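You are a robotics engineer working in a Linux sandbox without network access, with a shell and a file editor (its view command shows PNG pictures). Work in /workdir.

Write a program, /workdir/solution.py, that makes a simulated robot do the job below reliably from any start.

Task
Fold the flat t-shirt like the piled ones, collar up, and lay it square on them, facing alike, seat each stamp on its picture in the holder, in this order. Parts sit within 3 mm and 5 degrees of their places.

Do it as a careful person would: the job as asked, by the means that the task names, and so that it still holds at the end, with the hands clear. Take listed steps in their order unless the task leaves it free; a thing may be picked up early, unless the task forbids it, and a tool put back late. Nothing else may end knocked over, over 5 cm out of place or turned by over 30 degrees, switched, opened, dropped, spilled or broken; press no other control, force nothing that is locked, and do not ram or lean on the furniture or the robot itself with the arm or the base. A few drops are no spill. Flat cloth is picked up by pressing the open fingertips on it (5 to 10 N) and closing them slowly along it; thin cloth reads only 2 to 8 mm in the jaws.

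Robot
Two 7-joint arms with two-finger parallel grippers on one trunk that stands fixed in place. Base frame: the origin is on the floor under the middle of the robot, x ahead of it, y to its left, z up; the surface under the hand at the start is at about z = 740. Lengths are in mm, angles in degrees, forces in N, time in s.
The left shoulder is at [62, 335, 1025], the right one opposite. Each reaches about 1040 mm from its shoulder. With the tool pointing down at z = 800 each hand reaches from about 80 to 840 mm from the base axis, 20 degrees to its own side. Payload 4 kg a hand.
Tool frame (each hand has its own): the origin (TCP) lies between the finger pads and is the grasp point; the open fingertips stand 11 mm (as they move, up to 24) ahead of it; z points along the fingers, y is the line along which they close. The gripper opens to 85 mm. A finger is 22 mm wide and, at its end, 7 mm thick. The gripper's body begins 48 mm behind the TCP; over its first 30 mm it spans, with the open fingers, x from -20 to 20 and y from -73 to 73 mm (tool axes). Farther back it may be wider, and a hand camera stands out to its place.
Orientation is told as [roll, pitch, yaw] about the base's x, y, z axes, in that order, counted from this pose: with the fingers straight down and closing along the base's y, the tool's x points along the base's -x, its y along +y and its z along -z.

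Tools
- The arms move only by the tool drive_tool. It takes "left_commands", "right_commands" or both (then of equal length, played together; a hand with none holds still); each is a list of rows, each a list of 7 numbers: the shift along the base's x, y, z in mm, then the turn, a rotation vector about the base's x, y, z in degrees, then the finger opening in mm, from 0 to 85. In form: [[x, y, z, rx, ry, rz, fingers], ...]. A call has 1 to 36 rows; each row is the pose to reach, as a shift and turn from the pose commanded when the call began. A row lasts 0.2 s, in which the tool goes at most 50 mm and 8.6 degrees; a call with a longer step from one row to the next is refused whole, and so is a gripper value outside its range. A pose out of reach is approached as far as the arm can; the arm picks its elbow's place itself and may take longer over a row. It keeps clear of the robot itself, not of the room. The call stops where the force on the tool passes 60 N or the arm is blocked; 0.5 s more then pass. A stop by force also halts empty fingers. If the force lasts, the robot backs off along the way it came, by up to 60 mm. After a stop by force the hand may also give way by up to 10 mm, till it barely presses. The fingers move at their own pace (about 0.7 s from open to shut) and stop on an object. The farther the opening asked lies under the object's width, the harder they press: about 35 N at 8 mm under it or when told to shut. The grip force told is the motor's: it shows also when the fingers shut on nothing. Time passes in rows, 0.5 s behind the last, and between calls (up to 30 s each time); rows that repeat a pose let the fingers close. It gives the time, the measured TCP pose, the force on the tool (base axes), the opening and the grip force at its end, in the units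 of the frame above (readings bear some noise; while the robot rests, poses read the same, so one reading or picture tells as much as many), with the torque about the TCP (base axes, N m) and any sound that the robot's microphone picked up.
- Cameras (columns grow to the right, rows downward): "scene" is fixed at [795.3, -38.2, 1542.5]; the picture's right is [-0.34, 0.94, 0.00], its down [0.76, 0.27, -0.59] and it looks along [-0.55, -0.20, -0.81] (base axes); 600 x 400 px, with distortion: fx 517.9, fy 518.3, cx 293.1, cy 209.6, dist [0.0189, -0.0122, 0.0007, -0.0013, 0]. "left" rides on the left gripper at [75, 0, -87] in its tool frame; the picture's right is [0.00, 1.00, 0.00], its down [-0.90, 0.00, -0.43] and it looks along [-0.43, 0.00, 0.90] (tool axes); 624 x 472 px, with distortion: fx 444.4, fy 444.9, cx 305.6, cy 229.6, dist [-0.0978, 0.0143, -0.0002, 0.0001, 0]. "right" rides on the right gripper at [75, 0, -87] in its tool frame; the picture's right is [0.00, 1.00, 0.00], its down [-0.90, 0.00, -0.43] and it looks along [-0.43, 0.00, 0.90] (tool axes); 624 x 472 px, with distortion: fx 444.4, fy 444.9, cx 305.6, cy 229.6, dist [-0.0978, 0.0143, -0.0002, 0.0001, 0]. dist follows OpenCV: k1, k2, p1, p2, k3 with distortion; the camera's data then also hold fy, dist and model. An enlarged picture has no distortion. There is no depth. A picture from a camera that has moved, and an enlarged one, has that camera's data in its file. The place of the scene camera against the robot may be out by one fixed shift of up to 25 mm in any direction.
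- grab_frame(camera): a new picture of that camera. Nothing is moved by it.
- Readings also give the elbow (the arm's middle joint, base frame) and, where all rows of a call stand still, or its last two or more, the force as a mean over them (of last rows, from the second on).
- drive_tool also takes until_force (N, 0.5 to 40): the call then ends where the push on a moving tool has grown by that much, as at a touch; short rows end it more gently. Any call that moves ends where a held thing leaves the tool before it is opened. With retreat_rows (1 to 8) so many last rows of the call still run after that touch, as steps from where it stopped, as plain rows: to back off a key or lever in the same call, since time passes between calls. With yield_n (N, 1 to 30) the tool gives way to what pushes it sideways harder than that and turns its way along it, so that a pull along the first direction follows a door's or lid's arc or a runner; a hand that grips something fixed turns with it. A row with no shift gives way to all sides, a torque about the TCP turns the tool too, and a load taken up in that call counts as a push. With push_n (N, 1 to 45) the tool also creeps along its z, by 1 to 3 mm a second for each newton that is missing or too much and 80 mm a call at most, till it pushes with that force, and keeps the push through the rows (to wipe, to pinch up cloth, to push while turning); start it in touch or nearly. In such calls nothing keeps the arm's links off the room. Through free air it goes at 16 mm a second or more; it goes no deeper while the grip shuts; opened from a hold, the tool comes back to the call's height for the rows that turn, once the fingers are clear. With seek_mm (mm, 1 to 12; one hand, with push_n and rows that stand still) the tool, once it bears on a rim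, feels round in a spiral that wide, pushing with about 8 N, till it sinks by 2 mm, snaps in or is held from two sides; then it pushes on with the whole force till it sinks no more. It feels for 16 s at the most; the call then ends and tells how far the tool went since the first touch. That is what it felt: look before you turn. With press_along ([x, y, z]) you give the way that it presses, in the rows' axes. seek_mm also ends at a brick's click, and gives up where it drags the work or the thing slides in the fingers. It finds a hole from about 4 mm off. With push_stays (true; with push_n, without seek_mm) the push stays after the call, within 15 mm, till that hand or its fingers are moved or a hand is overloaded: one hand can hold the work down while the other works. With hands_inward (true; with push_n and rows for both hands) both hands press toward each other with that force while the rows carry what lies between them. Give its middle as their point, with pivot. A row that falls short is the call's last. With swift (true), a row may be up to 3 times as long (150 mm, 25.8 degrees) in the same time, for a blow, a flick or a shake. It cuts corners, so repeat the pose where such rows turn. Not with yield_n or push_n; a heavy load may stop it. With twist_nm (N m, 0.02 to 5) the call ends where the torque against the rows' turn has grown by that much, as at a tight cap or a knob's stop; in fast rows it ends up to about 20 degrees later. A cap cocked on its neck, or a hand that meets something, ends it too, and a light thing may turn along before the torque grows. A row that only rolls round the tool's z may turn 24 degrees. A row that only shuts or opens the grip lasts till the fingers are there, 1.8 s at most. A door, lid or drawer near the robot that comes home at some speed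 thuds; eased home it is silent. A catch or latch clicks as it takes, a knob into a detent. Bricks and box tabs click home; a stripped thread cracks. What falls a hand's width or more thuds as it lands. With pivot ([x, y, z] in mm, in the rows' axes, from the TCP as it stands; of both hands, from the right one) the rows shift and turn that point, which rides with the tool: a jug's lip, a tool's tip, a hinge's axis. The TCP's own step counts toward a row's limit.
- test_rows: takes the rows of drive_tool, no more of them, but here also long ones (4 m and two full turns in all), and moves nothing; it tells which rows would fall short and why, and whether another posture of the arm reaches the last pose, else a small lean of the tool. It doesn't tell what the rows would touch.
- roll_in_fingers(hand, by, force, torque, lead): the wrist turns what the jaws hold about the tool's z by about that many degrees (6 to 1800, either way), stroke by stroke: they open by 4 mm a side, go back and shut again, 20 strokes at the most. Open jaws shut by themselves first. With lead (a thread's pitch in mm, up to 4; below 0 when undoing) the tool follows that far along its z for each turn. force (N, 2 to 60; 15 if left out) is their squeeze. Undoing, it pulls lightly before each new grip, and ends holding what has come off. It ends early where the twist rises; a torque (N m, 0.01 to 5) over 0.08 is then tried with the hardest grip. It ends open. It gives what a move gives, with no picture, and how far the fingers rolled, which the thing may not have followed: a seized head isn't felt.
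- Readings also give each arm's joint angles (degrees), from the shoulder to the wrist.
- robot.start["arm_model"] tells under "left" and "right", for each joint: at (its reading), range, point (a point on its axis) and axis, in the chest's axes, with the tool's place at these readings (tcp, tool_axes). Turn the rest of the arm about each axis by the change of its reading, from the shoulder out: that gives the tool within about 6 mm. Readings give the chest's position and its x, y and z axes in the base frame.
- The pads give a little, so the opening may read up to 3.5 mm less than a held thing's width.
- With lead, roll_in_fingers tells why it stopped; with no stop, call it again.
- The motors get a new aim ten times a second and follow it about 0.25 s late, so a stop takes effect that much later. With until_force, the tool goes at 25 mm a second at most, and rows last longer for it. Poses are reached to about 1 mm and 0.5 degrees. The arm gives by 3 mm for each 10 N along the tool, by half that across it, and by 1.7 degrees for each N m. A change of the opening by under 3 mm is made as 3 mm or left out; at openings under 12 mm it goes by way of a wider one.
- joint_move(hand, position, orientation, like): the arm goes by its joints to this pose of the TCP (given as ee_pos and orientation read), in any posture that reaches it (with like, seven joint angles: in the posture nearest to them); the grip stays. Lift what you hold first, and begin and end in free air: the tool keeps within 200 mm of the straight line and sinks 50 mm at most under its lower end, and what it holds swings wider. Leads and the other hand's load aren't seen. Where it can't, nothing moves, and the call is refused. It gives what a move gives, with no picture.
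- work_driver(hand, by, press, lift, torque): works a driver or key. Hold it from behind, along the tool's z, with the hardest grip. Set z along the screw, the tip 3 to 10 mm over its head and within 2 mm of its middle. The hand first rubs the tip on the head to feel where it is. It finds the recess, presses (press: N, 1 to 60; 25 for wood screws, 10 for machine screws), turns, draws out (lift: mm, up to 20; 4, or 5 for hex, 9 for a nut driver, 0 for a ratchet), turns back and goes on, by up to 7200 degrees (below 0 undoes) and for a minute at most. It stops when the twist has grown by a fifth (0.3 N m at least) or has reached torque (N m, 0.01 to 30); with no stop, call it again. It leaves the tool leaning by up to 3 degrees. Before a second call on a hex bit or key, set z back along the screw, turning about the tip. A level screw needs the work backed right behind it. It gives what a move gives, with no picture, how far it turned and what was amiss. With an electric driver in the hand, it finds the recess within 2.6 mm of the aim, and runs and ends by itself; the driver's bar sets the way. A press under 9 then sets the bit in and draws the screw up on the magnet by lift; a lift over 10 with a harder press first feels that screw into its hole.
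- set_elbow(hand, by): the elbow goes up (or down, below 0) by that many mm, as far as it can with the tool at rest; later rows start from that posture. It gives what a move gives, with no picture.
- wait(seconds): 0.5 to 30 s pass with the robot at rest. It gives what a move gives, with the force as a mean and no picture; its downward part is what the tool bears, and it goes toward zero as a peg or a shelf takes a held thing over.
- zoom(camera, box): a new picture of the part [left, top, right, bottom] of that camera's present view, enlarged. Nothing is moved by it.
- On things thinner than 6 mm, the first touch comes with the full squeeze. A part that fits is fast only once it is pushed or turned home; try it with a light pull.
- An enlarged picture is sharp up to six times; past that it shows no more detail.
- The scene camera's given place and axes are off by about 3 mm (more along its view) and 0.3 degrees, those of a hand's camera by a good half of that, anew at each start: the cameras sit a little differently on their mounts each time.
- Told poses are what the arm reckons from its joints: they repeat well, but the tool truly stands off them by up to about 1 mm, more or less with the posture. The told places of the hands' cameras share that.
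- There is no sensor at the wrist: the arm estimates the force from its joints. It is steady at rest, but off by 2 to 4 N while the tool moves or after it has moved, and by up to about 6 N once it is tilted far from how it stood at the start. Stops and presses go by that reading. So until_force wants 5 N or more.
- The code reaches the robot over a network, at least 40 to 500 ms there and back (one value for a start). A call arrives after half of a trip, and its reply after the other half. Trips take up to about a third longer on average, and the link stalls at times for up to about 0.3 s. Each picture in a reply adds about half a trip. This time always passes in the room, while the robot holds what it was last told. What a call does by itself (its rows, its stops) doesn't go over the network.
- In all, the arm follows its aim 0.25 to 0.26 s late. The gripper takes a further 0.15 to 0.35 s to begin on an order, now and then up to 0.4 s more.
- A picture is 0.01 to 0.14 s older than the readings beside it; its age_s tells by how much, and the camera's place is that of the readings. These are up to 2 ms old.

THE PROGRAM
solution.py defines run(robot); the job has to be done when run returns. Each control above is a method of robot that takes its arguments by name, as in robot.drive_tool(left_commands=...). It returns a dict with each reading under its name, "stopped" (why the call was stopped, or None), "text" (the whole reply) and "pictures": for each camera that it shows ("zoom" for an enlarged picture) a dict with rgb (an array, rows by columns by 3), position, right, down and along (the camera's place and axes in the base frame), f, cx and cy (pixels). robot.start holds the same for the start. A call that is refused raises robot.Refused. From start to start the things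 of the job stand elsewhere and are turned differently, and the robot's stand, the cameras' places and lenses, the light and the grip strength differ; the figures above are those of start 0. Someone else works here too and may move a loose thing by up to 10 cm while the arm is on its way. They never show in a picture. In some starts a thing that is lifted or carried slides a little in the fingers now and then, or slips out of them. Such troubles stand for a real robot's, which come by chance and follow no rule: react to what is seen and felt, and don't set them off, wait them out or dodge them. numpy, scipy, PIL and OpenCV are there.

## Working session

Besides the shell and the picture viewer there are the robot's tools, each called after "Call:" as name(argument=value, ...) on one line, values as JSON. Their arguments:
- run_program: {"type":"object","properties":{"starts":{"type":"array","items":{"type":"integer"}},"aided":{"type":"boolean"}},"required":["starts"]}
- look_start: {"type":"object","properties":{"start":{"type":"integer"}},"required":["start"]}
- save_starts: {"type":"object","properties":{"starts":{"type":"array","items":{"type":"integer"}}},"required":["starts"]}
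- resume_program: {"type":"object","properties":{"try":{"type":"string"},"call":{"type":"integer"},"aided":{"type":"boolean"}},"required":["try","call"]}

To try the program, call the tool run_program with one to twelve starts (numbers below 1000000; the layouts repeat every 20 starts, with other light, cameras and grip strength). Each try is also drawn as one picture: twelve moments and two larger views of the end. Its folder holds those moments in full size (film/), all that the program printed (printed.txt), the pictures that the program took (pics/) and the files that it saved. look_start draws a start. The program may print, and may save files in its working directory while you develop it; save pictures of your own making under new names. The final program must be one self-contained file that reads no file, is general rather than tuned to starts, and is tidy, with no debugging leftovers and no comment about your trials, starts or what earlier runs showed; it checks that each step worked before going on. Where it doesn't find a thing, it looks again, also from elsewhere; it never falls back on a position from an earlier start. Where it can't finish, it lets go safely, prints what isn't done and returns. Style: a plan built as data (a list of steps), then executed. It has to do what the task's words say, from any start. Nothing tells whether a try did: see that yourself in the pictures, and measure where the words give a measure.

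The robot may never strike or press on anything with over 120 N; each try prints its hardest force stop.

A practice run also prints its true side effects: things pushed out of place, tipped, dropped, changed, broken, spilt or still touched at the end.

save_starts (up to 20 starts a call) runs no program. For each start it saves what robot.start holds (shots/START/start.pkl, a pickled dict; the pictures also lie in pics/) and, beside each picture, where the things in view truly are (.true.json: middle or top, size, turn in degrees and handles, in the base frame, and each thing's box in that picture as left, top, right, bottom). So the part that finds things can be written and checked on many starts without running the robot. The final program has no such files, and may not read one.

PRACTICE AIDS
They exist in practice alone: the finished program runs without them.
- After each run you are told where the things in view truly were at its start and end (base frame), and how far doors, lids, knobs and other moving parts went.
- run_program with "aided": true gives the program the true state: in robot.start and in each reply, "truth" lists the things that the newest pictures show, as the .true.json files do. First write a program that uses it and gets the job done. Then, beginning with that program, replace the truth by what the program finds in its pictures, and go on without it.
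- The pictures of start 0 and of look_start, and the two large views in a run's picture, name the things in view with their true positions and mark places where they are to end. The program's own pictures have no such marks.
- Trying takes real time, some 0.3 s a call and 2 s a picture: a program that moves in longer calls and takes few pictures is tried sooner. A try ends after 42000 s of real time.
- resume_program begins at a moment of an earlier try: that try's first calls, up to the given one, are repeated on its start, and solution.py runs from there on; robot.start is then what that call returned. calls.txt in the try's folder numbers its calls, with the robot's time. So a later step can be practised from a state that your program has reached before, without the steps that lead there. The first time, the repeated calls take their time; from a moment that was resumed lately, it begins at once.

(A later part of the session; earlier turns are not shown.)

Call:
run_program(starts=[377,378,379,380,381,382,383,384,385,386,387,388])

```text
start 377: the program ran to its end; ended at 311 s after 160 calls; force stops 0; side effects: none; picture: runs/115_start377/film.png
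truly, at the start (base frame, mm): stamped yellow t-shirt middle [539.0, 114.0, 742.0], its own corners (two of the hem, then the upper outer ends) [[306.0, 279.0, 742.0], [309.0, -54.0, 742.0], [656.0, -137.0, 743.0], [652.0, 367.0, 743.0]], the middle of its top edge [742.0, 115.0, 742.0], 100% lying open; wooden coffee stamp middle [343.0, -136.0, 749.0], turned -94.0 degrees; wooden cup stamp middle [422.0, -149.0, 749.0], turned -99.0 degrees; wooden steam stamp middle [521.0, -195.0, 749.0], turned -83.0 degrees; folded yellow t-shirt middle [465.0, -352.0, 771.0], turned -91.0 degrees; folded yellow t-shirt middle [475.0, -350.0, 750.0], turned -94.0 degrees; blue stamp holder middle [660.0, -350.0, 747.0], turned -90.0 degrees; brown ink cube middle [770.0, -400.0, 749.0], turned -90.0 degrees
truly, at the end (base frame, mm): stamped yellow t-shirt middle [459.0, -348.0, 794.0], its own corners (two of the hem, then the upper outer ends) [[572.0, -298.0, 789.0], [568.0, -406.0, 788.0], [481.0, -316.0, 794.0], [495.0, -356.0, 786.0]], the middle of its top edge [569.0, -358.0, 784.0], 25% lying open; wooden coffee stamp middle [660.0, -351.0, 757.0], turned -90.0 degrees; wooden cup stamp middle [660.0, -412.0, 757.0], turned -90.0 degrees; wooden steam stamp middle [660.0, -289.0, 757.0], turned -90.0 degrees; folded yellow t-shirt middle [465.0, -352.0, 771.0], turned -91.0 degrees; folded yellow t-shirt middle [475.0, -350.0, 750.0], turned -94.0 degrees; blue stamp holder middle [660.0, -350.0, 747.0], turned -90.0 degrees
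done: find the pile and the shirt
done: fold the shirt's left side under
done: fold the shirt's right side under
done: fold the shirt in half onto the pile
done: smooth the shirt
done: draw out any pleat that is left
done: draw in what sticks out on the right
done: push in what sticks out on the left
laid shirt: edges within 3 mm and size within 4 mm of the pile's, collar 1 mm off its middle
done: check the shirt on the pile
done: take the left hand aside
done: read the pictures in the holder
done: find the stamps
done: seat the stamp of the right pocket
done: seat the stamp of the middle pocket
done: seat the stamp of the left pocket
done: check the stamps in the holder
done: take the hands clear

start 378: the program ran to its end; ended at 281 s after 166 calls; force stops 0; side effects: none; picture: runs/115_start378/film.png
truly, at the start (base frame, mm): stamped yellow t-shirt middle [493.0, 132.0, 742.0], its own corners (two of the hem, then the upper outer ends) [[257.0, 292.0, 742.0], [266.0, -41.0, 742.0], [615.0, -117.0, 743.0], [601.0, 388.0, 743.0]], the middle of its top edge [696.0, 138.0, 742.0], 100% lying open; wooden coffee stamp middle [252.0, -191.0, 749.0], turned -86.0 degrees; wooden cup stamp middle [333.0, -161.0, 749.0], turned -97.0 degrees; wooden steam stamp middle [419.0, -169.0, 749.0], turned -104.0 degrees; blue stamp holder middle [560.0, -350.0, 747.0], turned -90.0 degrees; folded yellow t-shirt middle [353.0, -362.0, 771.0], turned -89.0 degrees; folded yellow t-shirt middle [363.0, -358.0, 750.0], turned -92.0 degrees; brown ink cube middle [670.0, -400.0, 749.0], turned -90.0 degrees
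truly, at the end (base frame, mm): stamped yellow t-shirt middle [356.0, -361.0, 793.0], its own corners (two of the hem, then the upper outer ends) [[465.0, -317.0, 785.0], [450.0, -390.0, 795.0], [412.0, -310.0, 800.0], [404.0, -382.0, 788.0]], the middle of its top edge [465.0, -354.0, 783.0], 27% lying open; wooden coffee stamp middle [561.0, -350.0, 757.0], turned -90.0 degrees; wooden cup stamp middle [560.0, -412.0, 757.0], turned -90.0 degrees; wooden steam stamp middle [560.0, -288.0, 757.0], turned -89.0 degrees; folded yellow t-shirt middle [353.0, -362.0, 771.0], turned -89.0 degrees; folded yellow t-shirt middle [363.0, -358.0, 750.0], turned -92.0 degrees; blue stamp holder middle [561.0, -350.0, 747.0], turned -90.0 degrees; brown ink cube middle [670.0, -400.0, 749.0], turned -90.0 degrees
done: find the pile and the shirt
done: fold the shirt's left side under
done: fold the shirt's right side under
done: fold the shirt in half onto the pile
done: smooth the shirt
done: draw out any pleat that is left
done: draw in what sticks out on the right
done: push in what sticks out on the left
laid shirt: edges within 11 mm and size within 12 mm of the pile's, collar 4 mm off its middle
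done: check the shirt on the pile
done: take the left hand aside
done: read the pictures in the holder
done: find the stamps
done: seat the stamp of the right pocket
done: seat the stamp of the middle pocket
done: seat the stamp of the left pocket
done: check the stamps in the holder
done: take the hands clear

start 379: the program ran to its end; ended at 344 s after 169 calls; force stops 0; side effects: none; picture: runs/115_start379/film.png
truly, at the start (base frame, mm): stamped yellow t-shirt middle [471.0, 115.0, 742.0], its own corners (two of the hem, then the upper outer ends) [[244.0, 288.0, 742.0], [235.0, -45.0, 742.0], [578.0, -140.0, 743.0], [593.0, 364.0, 743.0]], the middle of its top edge [674.0, 109.0, 742.0], 100% lying open; wooden coffee stamp middle [253.0, -174.0, 749.0], turned -66.0 degrees; wooden cup stamp middle [338.0, -180.0, 749.0], turned -101.0 degrees; wooden steam stamp middle [414.0, -152.0, 749.0], turned -85.0 degrees; folded yellow t-shirt middle [363.0, -350.0, 771.0], turned -93.0 degrees; blue stamp holder middle [560.0, -350.0, 747.0], turned -90.0 degrees; folded yellow t-shirt middle [373.0, -349.0, 750.0], turned -95.0 degrees; brown ink cube middle [670.0, -400.0, 749.0], turned -90.0 degrees
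truly, at the end (base frame, mm): stamped yellow t-shirt middle [362.0, -347.0, 795.0], its own corners (two of the hem, then the upper outer ends) [[471.0, -310.0, 788.0], [464.0, -381.0, 783.0], [393.0, -290.0, 801.0], [411.0, -381.0, 790.0]], the middle of its top edge [468.0, -341.0, 783.0], 24% lying open; wooden coffee stamp middle [560.0, -350.0, 757.0], turned -90.0 degrees; wooden cup stamp middle [560.0, -411.0, 757.0], turned -90.0 degrees; wooden steam stamp middle [560.0, -288.0, 757.0], turned -90.0 degrees; folded yellow t-shirt middle [363.0, -350.0, 771.0], turned -93.0 degrees; folded yellow t-shirt middle [373.0, -349.0, 750.0], turned -95.0 degrees; blue stamp holder middle [560.0, -350.0, 747.0], turned -90.0 degrees; brown ink cube middle [670.0, -400.0, 749.0], turned -90.0 degrees
done: find the pile and the shirt
done: fold the shirt's left side under
done: fold the shirt's right side under
done: fold the shirt in half onto the pile
done: smooth the shirt
done: draw out any pleat that is left
done: draw in what sticks out on the right
done: push in what sticks out on the left
laid shirt: edges within 7 mm and size within 7 mm of the pile's, collar 3 mm off its middle
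done: check the shirt on the pile
done: take the left hand aside
done: read the pictures in the holder
done: find the stamps
done: seat the stamp of the right pocket
done: seat the stamp of the middle pocket
done: seat the stamp of the left pocket
done: check the stamps in the holder
done: take the hands clear

start 380: the program ran to its end; ended at 274 s after 155 calls; force stops 0; side effects: none; picture: runs/115_start380/film.png
truly, at the start (base frame, mm): stamped yellow t-shirt middle [465.0, 134.0, 742.0], its own corners (two of the hem, then the upper outer ends) [[227.0, 291.0, 742.0], [240.0, -41.0, 742.0], [590.0, -113.0, 743.0], [570.0, 391.0, 743.0]], the middle of its top edge [668.0, 142.0, 742.0], 100% lying open; wooden coffee stamp middle [284.0, -156.0, 749.0], turned -69.0 degrees; wooden cup stamp middle [356.0, -164.0, 749.0], turned -75.0 degrees; wooden steam stamp middle [457.0, -136.0, 749.0], turned -107.0 degrees; blue stamp holder middle [560.0, -350.0, 747.0], turned -90.0 degrees; folded yellow t-shirt middle [352.0, -352.0, 771.0], turned -93.0 degrees; folded yellow t-shirt middle [362.0, -353.0, 750.0], turned -96.0 degrees; brown ink cube middle [670.0, -400.0, 749.0], turned -90.0 degrees
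truly, at the end (base frame, mm): stamped yellow t-shirt middle [355.0, -347.0, 795.0], its own corners (two of the hem, then the upper outer ends) [[460.0, -310.0, 786.0], [454.0, -369.0, 792.0], [388.0, -306.0, 794.0], [410.0, -359.0, 796.0]], the middle of its top edge [465.0, -351.0, 787.0], 25% lying open; wooden coffee stamp middle [560.0, -351.0, 757.0], turned -90.0 degrees; wooden cup stamp middle [560.0, -412.0, 757.0], turned -90.0 degrees; wooden steam stamp middle [559.0, -289.0, 757.0], turned -89.0 degrees; folded yellow t-shirt middle [352.0, -352.0, 771.0], turned -94.0 degrees; folded yellow t-shirt middle [362.0, -353.0, 750.0], turned -96.0 degrees; blue stamp holder middle [560.0, -350.0, 747.0], turned -90.0 degrees; brown ink cube middle [670.0, -400.0, 749.0], turned -90.0 degrees
done: find the pile and the shirt
done: fold the shirt's left side under
done: fold the shirt's right side under
done: fold the shirt in half onto the pile
done: smooth the shirt
done: draw out any pleat that is left
done: draw in what sticks out on the right
done: push in what sticks out on the left
laid shirt: edges within 9 mm and size within 5 mm of the pile's, collar 4 mm off its middle
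done: check the shirt on the pile
done: take the left hand aside
done: read the pictures in the holder
done: find the stamps
done: seat the stamp of the right pocket
done: seat the stamp of the middle pocket
done: seat the stamp of the left pocket
done: check the stamps in the holder
done: take the hands clear

start 381: the program ran to its end; ended at 285 s after 164 calls; force stops 0; side effects: none; picture: runs/115_start381/film.png
truly, at the start (base frame, mm): stamped yellow t-shirt middle [474.0, 112.0, 742.0], its own corners (two of the hem, then the upper outer ends) [[244.0, 281.0, 742.0], [241.0, -52.0, 742.0], [587.0, -141.0, 743.0], [591.0, 363.0, 743.0]], the middle of its top edge [677.0, 110.0, 742.0], 100% lying open; wooden coffee stamp middle [253.0, -170.0, 749.0], turned -78.0 degrees; wooden cup stamp middle [351.0, -132.0, 749.0], turned -97.0 degrees; wooden steam stamp middle [457.0, -132.0, 749.0], turned -97.0 degrees; folded yellow t-shirt middle [344.0, -342.0, 771.0], turned -89.0 degrees; blue stamp holder middle [560.0, -350.0, 747.0], turned -90.0 degrees; folded yellow t-shirt middle [354.0, -338.0, 750.0], turned -92.0 degrees; brown ink cube middle [670.0, -400.0, 749.0], turned -90.0 degrees
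truly, at the end (base frame, mm): stamped yellow t-shirt middle [349.0, -341.0, 795.0], its own corners (two of the hem, then the upper outer ends) [[445.0, -294.0, 786.0], [442.0, -361.0, 786.0], [414.0, -308.0, 804.0], [402.0, -377.0, 795.0]], the middle of its top edge [454.0, -339.0, 783.0], 27% lying open; wooden coffee stamp middle [561.0, -350.0, 757.0], turned -90.0 degrees; wooden cup stamp middle [561.0, -412.0, 757.0], turned -90.0 degrees; wooden steam stamp middle [561.0, -288.0, 757.0], turned -90.0 degrees; folded yellow t-shirt middle [344.0, -342.0, 771.0], turned -89.0 degrees; folded yellow t-shirt middle [354.0, -338.0, 750.0], turned -92.0 degrees; blue stamp holder middle [560.0, -350.0, 747.0], turned -90.0 degrees; brown ink cube middle [670.0, -400.0, 749.0], turned -90.0 degrees
done: find the pile and the shirt
done: fold the shirt's left side under
done: fold the shirt's right side under
done: fold the shirt in half onto the pile
done: smooth the shirt
done: draw out any pleat that is left
done: draw in what sticks out on the right
done: push in what sticks out on the left
laid shirt: edges within 9 mm and size within 16 mm of the pile's, collar 3 mm off its middle
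done: check the shirt on the pile
done: take the left hand aside
done: read the pictures in the holder
done: find the stamps
done: seat the stamp of the right pocket
done: seat the stamp of the middle pocket
done: seat the stamp of the left pocket
done: check the stamps in the holder
done: take the hands clear

start 382: the program ran to its end; ended at 307 s after 199 calls; force stops 0; side effects: none; picture: runs/115_start382/film.png
truly, at the start (base frame, mm): stamped yellow t-shirt middle [481.0, 70.0, 742.0], its own corners (two of the hem, then the upper outer ends) [[249.0, 237.0, 742.0], [250.0, -96.0, 742.0], [596.0, -182.0, 743.0], [596.0, 323.0, 743.0]], the middle of its top edge [684.0, 70.0, 742.0], 100% lying open; wooden coffee stamp middle [276.0, -163.0, 749.0], turned -91.0 degrees; wooden cup stamp middle [361.0, -182.0, 749.0], turned -90.0 degrees; wooden steam stamp middle [466.0, -166.0, 749.0], turned -100.0 degrees; blue stamp holder middle [560.0, -350.0, 747.0], turned -90.0 degrees; folded yellow t-shirt middle [359.0, -340.0, 771.0], turned -97.0 degrees; folded yellow t-shirt middle [369.0, -344.0, 750.0], turned -100.0 degrees; brown ink cube middle [670.0, -400.0, 749.0], turned -90.0 degrees
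truly, at the end (base frame, mm): stamped yellow t-shirt middle [356.0, -335.0, 794.0], its own corners (two of the hem, then the upper outer ends) [[456.0, -281.0, 783.0], [462.0, -388.0, 786.0], [387.0, -286.0, 795.0], [381.0, -399.0, 791.0]], the middle of its top edge [467.0, -338.0, 783.0], 25% lying open; wooden coffee stamp middle [560.0, -350.0, 757.0], turned -90.0 degrees; wooden cup stamp middle [560.0, -412.0, 757.0], turned -90.0 degrees; wooden steam stamp middle [560.0, -287.0, 757.0], turned -90.0 degrees; folded yellow t-shirt middle [359.0, -340.0, 771.0], turned -97.0 degrees; folded yellow t-shirt middle [369.0, -344.0, 750.0], turned -100.0 degrees; blue stamp holder middle [561.0, -350.0, 747.0], turned -90.0 degrees; brown ink cube middle [670.0, -400.0, 749.0], turned -90.0 degrees
done: find the pile and the shirt
done: fold the shirt's left side under
done: fold the shirt's right side under
done: fold the shirt in half onto the pile
done: smooth the shirt
done: draw out any pleat that is left
done: draw in what sticks out on the right
done: push in what sticks out on the left
laid shirt: edges within 8 mm and size within 11 mm of the pile's, collar 1 mm off its middle
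done: check the shirt on the pile
done: take the left hand aside
done: read the pictures in the holder
done: find the stamps
done: seat the stamp of the right pocket
done: seat the stamp of the middle pocket
trying again: the stamp has slipped
done: seat the stamp of the left pocket
done: check the stamps in the holder
done: take the hands clear

start 383: the program ran to its end; ended at 333 s after 162 calls; force stops 0; side effects: none; picture: runs/115_start383/film.png
truly, at the start (base frame, mm): stamped yellow t-shirt middle [618.0, 115.0, 742.0], its own corners (two of the hem, then the upper outer ends) [[382.0, 276.0, 742.0], [391.0, -57.0, 742.0], [739.0, -134.0, 742.0], [726.0, 370.0, 743.0]], the middle of its top edge [821.0, 120.0, 742.0], 100% lying open; wooden coffee stamp middle [372.0, -184.0, 749.0], turned -123.0 degrees; wooden cup stamp middle [460.0, -173.0, 749.0], turned -107.0 degrees; wooden steam stamp middle [550.0, -175.0, 749.0], turned -62.0 degrees; folded yellow t-shirt middle [465.0, -355.0, 771.0], turned -89.0 degrees; folded yellow t-shirt middle [475.0, -351.0, 750.0], turned -91.0 degrees; blue stamp holder middle [660.0, -350.0, 747.0], turned -90.0 degrees
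truly, at the end (base frame, mm): stamped yellow t-shirt middle [466.0, -347.0, 793.0], its own corners (two of the hem, then the upper outer ends) [[573.0, -310.0, 789.0], [569.0, -380.0, 792.0], [505.0, -291.0, 795.0], [511.0, -391.0, 790.0]], the middle of its top edge [577.0, -348.0, 784.0], 26% lying open; wooden coffee stamp middle [661.0, -350.0, 757.0], turned -90.0 degrees; wooden cup stamp middle [659.0, -412.0, 757.0], turned -90.0 degrees; wooden steam stamp middle [660.0, -288.0, 757.0], turned -90.0 degrees; folded yellow t-shirt middle [463.0, -359.0, 771.0], turned -91.0 degrees; folded yellow t-shirt middle [473.0, -356.0, 750.0], turned -94.0 degrees; blue stamp holder middle [660.0, -350.0, 747.0], turned -90.0 degrees
done: find the pile and the shirt
done: fold the shirt's left side under
done: fold the shirt's right side under
done: fold the shirt in half onto the pile
done: smooth the shirt
done: draw out any pleat that is left
done: draw in what sticks out on the right
done: push in what sticks out on the left
laid shirt: edges within 10 mm and size within 4 mm of the pile's, collar 1 mm off its middle
done: check the shirt on the pile
done: take the left hand aside
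done: read the pictures in the holder
done: find the stamps
done: seat the stamp of the right pocket
done: seat the stamp of the middle pocket
done: seat the stamp of the left pocket
done: check the stamps in the holder
done: take the hands clear

start 384: the program ran to its end; ended at 322 s after 157 calls; force stops 0; side effects: none; picture: runs/115_start384/film.png
truly, at the start (base frame, mm): stamped yellow t-shirt middle [490.0, 140.0, 742.0], its own corners (two of the hem, then the upper outer ends) [[258.0, 306.0, 742.0], [259.0, -27.0, 742.0], [606.0, -112.0, 743.0], [604.0, 393.0, 743.0]], the middle of its top edge [693.0, 141.0, 742.0], 100% lying open; wooden coffee stamp middle [259.0, -128.0, 749.0], turned -92.0 degrees; wooden cup stamp middle [374.0, -185.0, 749.0], turned -91.0 degrees; wooden steam stamp middle [454.0, -160.0, 749.0], turned -83.0 degrees; folded yellow t-shirt middle [359.0, -355.0, 771.0], turned -84.0 degrees; folded yellow t-shirt middle [371.0, -347.0, 750.0], turned -87.0 degrees; blue stamp holder middle [560.0, -350.0, 747.0], turned -90.0 degrees; brown ink cube middle [670.0, -400.0, 749.0], turned -90.0 degrees
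truly, at the end (base frame, mm): stamped yellow t-shirt middle [360.0, -351.0, 793.0], its own corners (two of the hem, then the upper outer ends) [[465.0, -292.0, 791.0], [473.0, -377.0, 786.0], [383.0, -308.0, 794.0], [401.0, -402.0, 790.0]], the middle of its top edge [469.0, -338.0, 785.0], 26% lying open; wooden coffee stamp middle [561.0, -350.0, 757.0], turned -91.0 degrees; wooden cup stamp middle [560.0, -412.0, 757.0], turned -90.0 degrees; wooden steam stamp middle [561.0, -288.0, 757.0], turned -90.0 degrees; folded yellow t-shirt middle [359.0, -355.0, 771.0], turned -84.0 degrees; folded yellow t-shirt middle [371.0, -347.0, 750.0], turned -87.0 degrees; blue stamp holder middle [561.0, -350.0, 747.0], turned -90.0 degrees; brown ink cube middle [670.0, -400.0, 749.0], turned -90.0 degrees
done: find the pile and the shirt
done: fold the shirt's left side under
done: fold the shirt's right side under
done: fold the shirt in half onto the pile
done: smooth the shirt
done: draw out any pleat that is left
done: draw in what sticks out on the right
done: push in what sticks out on the left
laid shirt: edges within 10 mm and size within 8 mm of the pile's, collar 1 mm off its middle
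done: check the shirt on the pile
done: take the left hand aside
done: read the pictures in the holder
done: find the stamps
done: seat the stamp of the right pocket
done: seat the stamp of the middle pocket
done: seat the stamp of the left pocket
done: check the stamps in the holder
done: take the hands clear

start 385: the program ran to its end; ended at 355 s after 183 calls; force stops 0; side effects: none; picture: runs/115_start385/film.png
truly, at the start (base frame, mm): stamped yellow t-shirt middle [481.0, 70.0, 742.0], its own corners (two of the hem, then the upper outer ends) [[249.0, 237.0, 742.0], [250.0, -96.0, 742.0], [596.0, -182.0, 743.0], [596.0, 323.0, 743.0]], the middle of its top edge [684.0, 70.0, 742.0], 100% lying open; wooden coffee stamp middle [275.0, -162.0, 749.0], turned -122.0 degrees; wooden cup stamp middle [366.0, -188.0, 749.0], turned -78.0 degrees; wooden steam stamp middle [437.0, -157.0, 749.0], turned -69.0 degrees; folded yellow t-shirt middle [346.0, -345.0, 771.0], turned -92.0 degrees; blue stamp holder middle [560.0, -350.0, 747.0], turned -90.0 degrees; folded yellow t-shirt middle [356.0, -344.0, 750.0], turned -95.0 degrees; brown ink cube middle [670.0, -400.0, 749.0], turned -90.0 degrees
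truly, at the end (base frame, mm): stamped yellow t-shirt middle [350.0, -339.0, 795.0], its own corners (two of the hem, then the upper outer ends) [[451.0, -315.0, 790.0], [441.0, -355.0, 792.0], [412.0, -283.0, 802.0], [384.0, -360.0, 801.0]], the middle of its top edge [459.0, -348.0, 782.0], 25% lying open; wooden coffee stamp middle [561.0, -350.0, 757.0], turned -90.0 degrees; wooden cup stamp middle [560.0, -411.0, 757.0], turned -90.0 degrees; wooden steam stamp middle [561.0, -288.0, 757.0], turned -90.0 degrees; folded yellow t-shirt middle [346.0, -345.0, 771.0], turned -92.0 degrees; folded yellow t-shirt middle [356.0, -344.0, 750.0], turned -95.0 degrees; blue stamp holder middle [560.0, -350.0, 747.0], turned -90.0 degrees; brown ink cube middle [670.0, -400.0, 749.0], turned -90.0 degrees
done: find the pile and the shirt
done: fold the shirt's left side under
done: fold the shirt's right side under
done: fold the shirt in half onto the pile
done: smooth the shirt
done: draw out any pleat that is left
done: draw in what sticks out on the right
done: push in what sticks out on the left
laid shirt: edges within 10 mm and size within 7 mm of the pile's, collar 0 mm off its middle
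done: check the shirt on the pile
done: take the left hand aside
done: read the pictures in the holder
done: find the stamps
done: seat the stamp of the right pocket
done: seat the stamp of the middle pocket
trying again: a move ended early: stopped in row 8 (right hand): the held thing left the tool; the commanded pose is now the measured one
done: seat the stamp of the left pocket
done: check the stamps in the holder
done: take the hands clear

start 386: the program ran to its end; ended at 336 s after 185 calls; force stops 0; side effects: none; picture: runs/115_start386/film.png
truly, at the start (base frame, mm): stamped yellow t-shirt middle [591.0, 140.0, 742.0], its own corners (two of the hem, then the upper outer ends) [[370.0, 320.0, 742.0], [350.0, -13.0, 742.0], [691.0, -119.0, 743.0], [720.0, 385.0, 743.0]], the middle of its top edge [794.0, 128.0, 742.0], 100% lying open; wooden coffee stamp middle [366.0, -187.0, 749.0], turned -71.0 degrees; wooden cup stamp middle [435.0, -152.0, 749.0], turned -93.0 degrees; wooden steam stamp middle [546.0, -167.0, 749.0], turned -73.0 degrees; folded yellow t-shirt middle [457.0, -348.0, 771.0], turned -89.0 degrees; folded yellow t-shirt middle [467.0, -344.0, 750.0], turned -92.0 degrees; blue stamp holder middle [660.0, -350.0, 747.0], turned -90.0 degrees; brown ink cube middle [770.0, -400.0, 749.0], turned -90.0 degrees
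truly, at the end (base frame, mm): stamped yellow t-shirt middle [459.0, -347.0, 795.0], its own corners (two of the hem, then the upper outer ends) [[570.0, -303.0, 787.0], [564.0, -394.0, 790.0], [488.0, -307.0, 794.0], [481.0, -399.0, 792.0]], the middle of its top edge [566.0, -348.0, 783.0], 24% lying open; wooden coffee stamp middle [660.0, -349.0, 757.0], turned -90.0 degrees; wooden cup stamp middle [660.0, -413.0, 757.0], turned -90.0 degrees; wooden steam stamp middle [659.0, -288.0, 757.0], turned -90.0 degrees; folded yellow t-shirt middle [457.0, -348.0, 771.0], turned -89.0 degrees; folded yellow t-shirt middle [467.0, -344.0, 750.0], turned -92.0 degrees; blue stamp holder middle [660.0, -350.0, 747.0], turned -90.0 degrees
done: find the pile and the shirt
done: fold the shirt's left side under
done: fold the shirt's right side under
done: fold the shirt in half onto the pile
done: smooth the shirt
done: draw out any pleat that is left
done: draw in what sticks out on the right
done: push in what sticks out on the left
laid shirt: edges within 8 mm and size within 1 mm of the pile's, collar 2 mm off its middle
done: check the shirt on the pile
done: take the left hand aside
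done: read the pictures in the holder
done: find the stamps
trying again: a move ended early: stopped in row 20 (right hand): the held thing left the tool; the commanded pose is now the measured one
done: seat the stamp of the right pocket
done: seat the stamp of the middle pocket
done: seat the stamp of the left pocket
done: check the stamps in the holder
done: take the hands clear

start 387: the program ran to its end; ended at 319 s after 162 calls; force stops 0; side effects: none; picture: runs/115_start387/film.png
truly, at the start (base frame, mm): stamped yellow t-shirt middle [516.0, 129.0, 742.0], its own corners (two of the hem, then the upper outer ends) [[276.0, 283.0, 742.0], [294.0, -49.0, 742.0], [644.0, -116.0, 743.0], [617.0, 387.0, 743.0]], the middle of its top edge [719.0, 140.0, 742.0], 100% lying open; wooden coffee stamp middle [324.0, -187.0, 749.0], turned -81.0 degrees; wooden cup stamp middle [393.0, -164.0, 749.0], turned -81.0 degrees; wooden steam stamp middle [477.0, -127.0, 749.0], turned -92.0 degrees; blue stamp holder middle [610.0, -350.0, 747.0], turned -90.0 degrees; folded yellow t-shirt middle [390.0, -349.0, 771.0], turned -88.0 degrees; folded yellow t-shirt middle [400.0, -344.0, 750.0], turned -91.0 degrees; brown ink cube middle [720.0, -400.0, 749.0], turned -90.0 degrees
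truly, at the end (base frame, mm): stamped yellow t-shirt middle [397.0, -348.0, 793.0], its own corners (two of the hem, then the upper outer ends) [[495.0, -295.0, 793.0], [504.0, -393.0, 787.0], [451.0, -302.0, 802.0], [441.0, -372.0, 786.0]], the middle of its top edge [508.0, -344.0, 782.0], 27% lying open; wooden coffee stamp middle [610.0, -351.0, 757.0], turned -90.0 degrees; wooden cup stamp middle [610.0, -412.0, 757.0], turned -90.0 degrees; wooden steam stamp middle [610.0, -289.0, 757.0], turned -90.0 degrees; folded yellow t-shirt middle [390.0, -349.0, 771.0], turned -88.0 degrees; folded yellow t-shirt middle [400.0, -344.0, 750.0], turned -91.0 degrees; blue stamp holder middle [610.0, -350.0, 747.0], turned -90.0 degrees; brown ink cube middle [720.0, -400.0, 749.0], turned -90.0 degrees
done: find the pile and the shirt
done: fold the shirt's left side under
done: fold the shirt's right side under
done: fold the shirt in half onto the pile
done: smooth the shirt
done: draw out any pleat that is left
done: draw in what sticks out on the right
done: push in what sticks out on the left
laid shirt: edges within 17 mm and size within 12 mm of the pile's, collar 7 mm off its middle
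done: check the shirt on the pile
done: take the left hand aside
done: read the pictures in the holder
done: find the stamps
done: seat the stamp of the right pocket
done: seat the stamp of the middle pocket
done: seat the stamp of the left pocket
done: check the stamps in the holder
done: take the hands clear

start 388: the program ran to its end; ended at 360 s after 168 calls; force stops 0; side effects: none; picture: runs/115_start388/film.png
truly, at the start (base frame, mm): stamped yellow t-shirt middle [481.0, 70.0, 742.0], its own corners (two of the hem, then the upper outer ends) [[249.0, 237.0, 742.0], [250.0, -96.0, 742.0], [596.0, -182.0, 743.0], [596.0, 323.0, 743.0]], the middle of its top edge [684.0, 70.0, 742.0], 100% lying open; wooden coffee stamp middle [246.0, -189.0, 749.0], turned -91.0 degrees; wooden cup stamp middle [349.0, -174.0, 749.0], turned -61.0 degrees; wooden steam stamp middle [450.0, -151.0, 749.0], turned -95.0 degrees; folded yellow t-shirt middle [358.0, -347.0, 771.0], turned -94.0 degrees; folded yellow t-shirt middle [368.0, -348.0, 750.0], turned -97.0 degrees; blue stamp holder middle [560.0, -350.0, 747.0], turned -90.0 degrees; brown ink cube middle [670.0, -400.0, 749.0], turned -90.0 degrees
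truly, at the end (base frame, mm): stamped yellow t-shirt middle [365.0, -349.0, 794.0], its own corners (two of the hem, then the upper outer ends) [[467.0, -334.0, 789.0], [462.0, -383.0, 788.0], [397.0, -295.0, 795.0], [405.0, -412.0, 791.0]], the middle of its top edge [476.0, -347.0, 785.0], 25% lying open; wooden coffee stamp middle [561.0, -350.0, 757.0], turned -90.0 degrees; wooden cup stamp middle [562.0, -411.0, 757.0], turned -90.0 degrees; wooden steam stamp middle [560.0, -289.0, 757.0], turned -90.0 degrees; folded yellow t-shirt middle [358.0, -347.0, 771.0], turned -94.0 degrees; folded yellow t-shirt middle [368.0, -348.0, 750.0], turned -97.0 degrees; blue stamp holder middle [561.0, -350.0, 747.0], turned -90.0 degrees; brown ink cube middle [670.0, -400.0, 749.0], turned -90.0 degrees
done: find the pile and the shirt
done: fold the shirt's left side under
done: fold the shirt's right side under
done: fold the shirt in half onto the pile
done: smooth the shirt
done: draw out any pleat that is left
done: draw in what sticks out on the right
done: push in what sticks out on the left
laid shirt: edges within 19 mm and size within 8 mm of the pile's, collar 10 mm off its middle
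done: check the shirt on the pile
done: take the left hand aside
done: read the pictures in the holder
done: find the stamps
done: seat the stamp of the right pocket
trying again: the fingers missed the stamp
done: seat the stamp of the middle pocket
done: seat the stamp of the left pocket
done: check the stamps in the holder
done: take the hands clear
```

```bash
cd /workdir; python3 dev/ev3.py 115; python3 dev/pd.py 115; cmp solution.py dev/clean_115.txt && echo same
```

```text
377   looks 10 L1 85 | L  82 R  80 W 163 | flare  16  10 | max 187 min 169 len 229 | v  94  -93 u -1  3 | col  -2 ang -2.5
378   looks 9 L1 88 | L  83 R  87 W 170 | flare   0  19 | max 196 min 174 len 233 | v 100  -96 u  7 10 | col   4 ang  2.8
379   looks 10 L1 84 | L  72 R  85 W 157 | flare  11  13 | max 182 min 164 len 237 | v  93  -88 u -1  7 | col   3 ang  1.9
380   looks 9 L1 83 | L  70 R  88 W 158 | flare  11  13 | max 178 min 161 len 230 | v  93  -85 u  6  9 | col   4 ang  1.2
381   looks 9 L1 88 | L  79 R  87 W 166 | flare  18  16 | max 202 min 171 len 235 | v 100 -102 u  2  5 | col   2 ang -0.8
382   looks 10 L1 84 | L  69 R  86 W 156 | flare  17  18 | max 187 min 163 len 240 | v  99  -87 u -4  8 | col   1 ang  2.2
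383   looks 10 L1 82 | L  76 R  90 W 166 | flare  13  14 | max 188 min 170 len 231 | v  99  -89 u  5 10 | col   1 ang  0.1
384   looks 9 L1 87 | L  77 R  84 W 161 | flare  15  18 | max 190 min 161 len 229 | v 101  -89 u  7  9 | col   1 ang  1.8
385   looks 9 L1 85 | L  84 R  80 W 163 | flare   8  15 | max 186 min 164 len 236 | v  95  -91 u  2 10 | col   0 ang -0.4
386   looks 10 L1 80 | L  72 R  84 W 156 | flare  25   4 | max 180 min 161 len 222 | v  88  -92 u  6  8 | col  -2 ang -1.7
387   looks 10 L1 84 | L  87 R  81 W 168 | flare   2  26 | max 195 min 176 len 233 | v  94 -101 u 10 17 | col   7 ang -1.5
388   looks 9 L1 87 | L  81 R  74 W 155 | flare   2  27 | max 186 min 170 len 237 | v  94  -92 u 10 19 | col  10 ang  0.4
115 mean [ 84.7  77.7  83.9 161.6  11.6  16.  188.1 166.9 232.5  95.9 -92.2   4.2   9.6   2.4   0.3]
115 sd   [2.3 5.6 4.3 5.1 7.3 6.1 6.6 5.  4.6 3.7 5.  4.3 4.2 3.4 1.6]
12 [0.027 0.022 0.018 0.015 0.014 0.012 0.011 0.011 0.008 0.008 0.007 0.007]
same
```

View /workdir/dev/m.jpg

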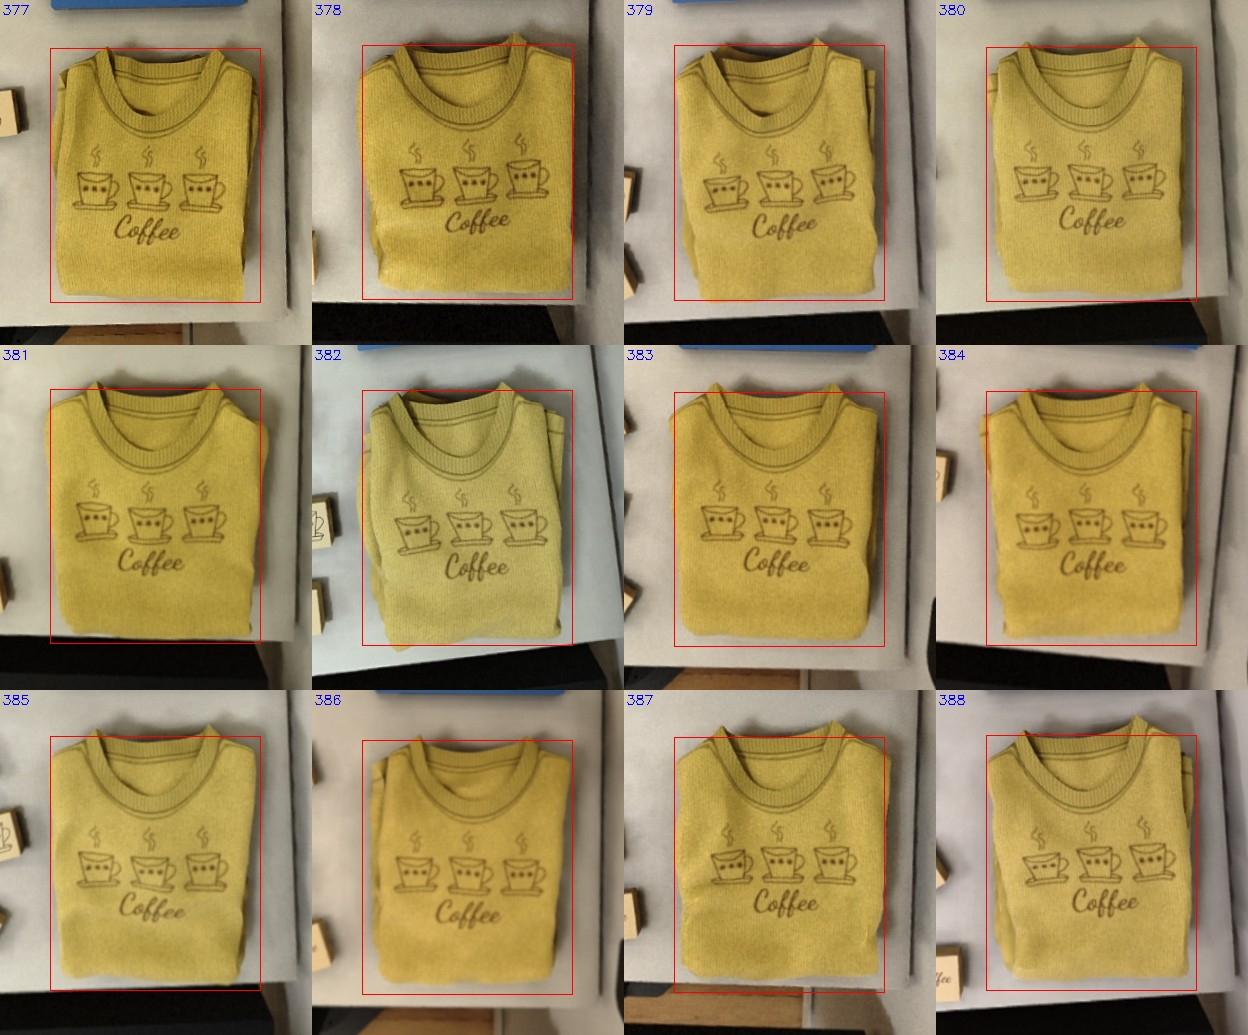

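```bash
cd /workdir && cmp solution.py dev/clean_115.txt && echo identical && python3 -m py_compile solution.py && wc -l solution.py && grep -nE "open\(|imwrite|\.save\(|truth|pickle|LOG|np\.load|import " solution.py; grep -niE "trial|earlier run|start [0-9]|debug|todo" solution.py; tail -60 solution.py
```

```text
identical
1319 solution.py
5:import contextlib
6:import math
7:from collections import namedtuple
9:import cv2
10:import numpy as np
11:from scipy import ndimage, optimize
12:from scipy.spatial.transform import Rotation
287:    trials = np.arange(-45, 45, 0.25)
288:    votes = np.exp(-(wrapped(angles[:, None] - trials, 90) / 5) ** 2).sum(0)
289:    return float(trials[votes.argmax()])


def check_holder(job):
    """Sees that every stamp still sits in its pocket, and seats any again that does not."""
    for index in reversed(range(len(job.pockets))):
        seat_stamp(job, index)


# ---------------------------------------------------------------- the plan

class Job:
    """The arms, and what has been seen of the things."""

    def __init__(self, robot):
        self.arms = Arms(robot)
        self.shirt = self.body_width = self.pile = self.pile_under = self.pockets = None
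        self.shirt_stayed = False   # whether two looks in a row showed the shirt in the same place


def make_room(job):
    job.arms.go({"left": Pose(PARK["left"] + [-30, 200, 0], tool_axes(250), 85.0)})


def clear_hands(job):
    job.arms.park()


PLAN = [
    ("find the pile and the shirt", survey, ()),
    ("fold the shirt's left side under", tuck_side, (1,)),
    ("fold the shirt's right side under", tuck_side, (-1,)),
    ("fold the shirt in half onto the pile", fold_onto_pile, ()),
    ("smooth the shirt", smooth_top, (RIDGE, [SHOULDERS], [CHEST, WAIST])),
    ("draw out any pleat that is left", smooth_top, (PLEAT, [SHOULDERS, CHEST], [])),
    ("draw in what sticks out on the right", draw_in_right, ()),
    ("push in what sticks out on the left", push_in_left, ()),
    ("check the shirt on the pile", check_pile, ()),
    ("take the left hand aside", make_room, ()),
    ("read the pictures in the holder", read_holder, ()),
    ("find the stamps", find_stamps, ()),
    ("seat the stamp of the right pocket", seat_stamp, (0,)),
    ("seat the stamp of the middle pocket", seat_stamp, (1,)),
    ("seat the stamp of the left pocket", seat_stamp, (2,)),
    ("check the stamps in the holder", check_holder, ()),
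    ("take the hands clear", clear_hands, ()),
]


def run(robot):
    job = Job(robot)
    for index, (name, step, arguments) in enumerate(PLAN):
        try:
            step(job, *arguments)
        except Exception as trouble:
            print("stopped, since", trouble)
            print("not done:", "; ".join(name for name, _, _ in PLAN[index:]))
            with contextlib.suppress(robot.Refused):
                job.arms.let_go()
            return
        print("done:", name)
```

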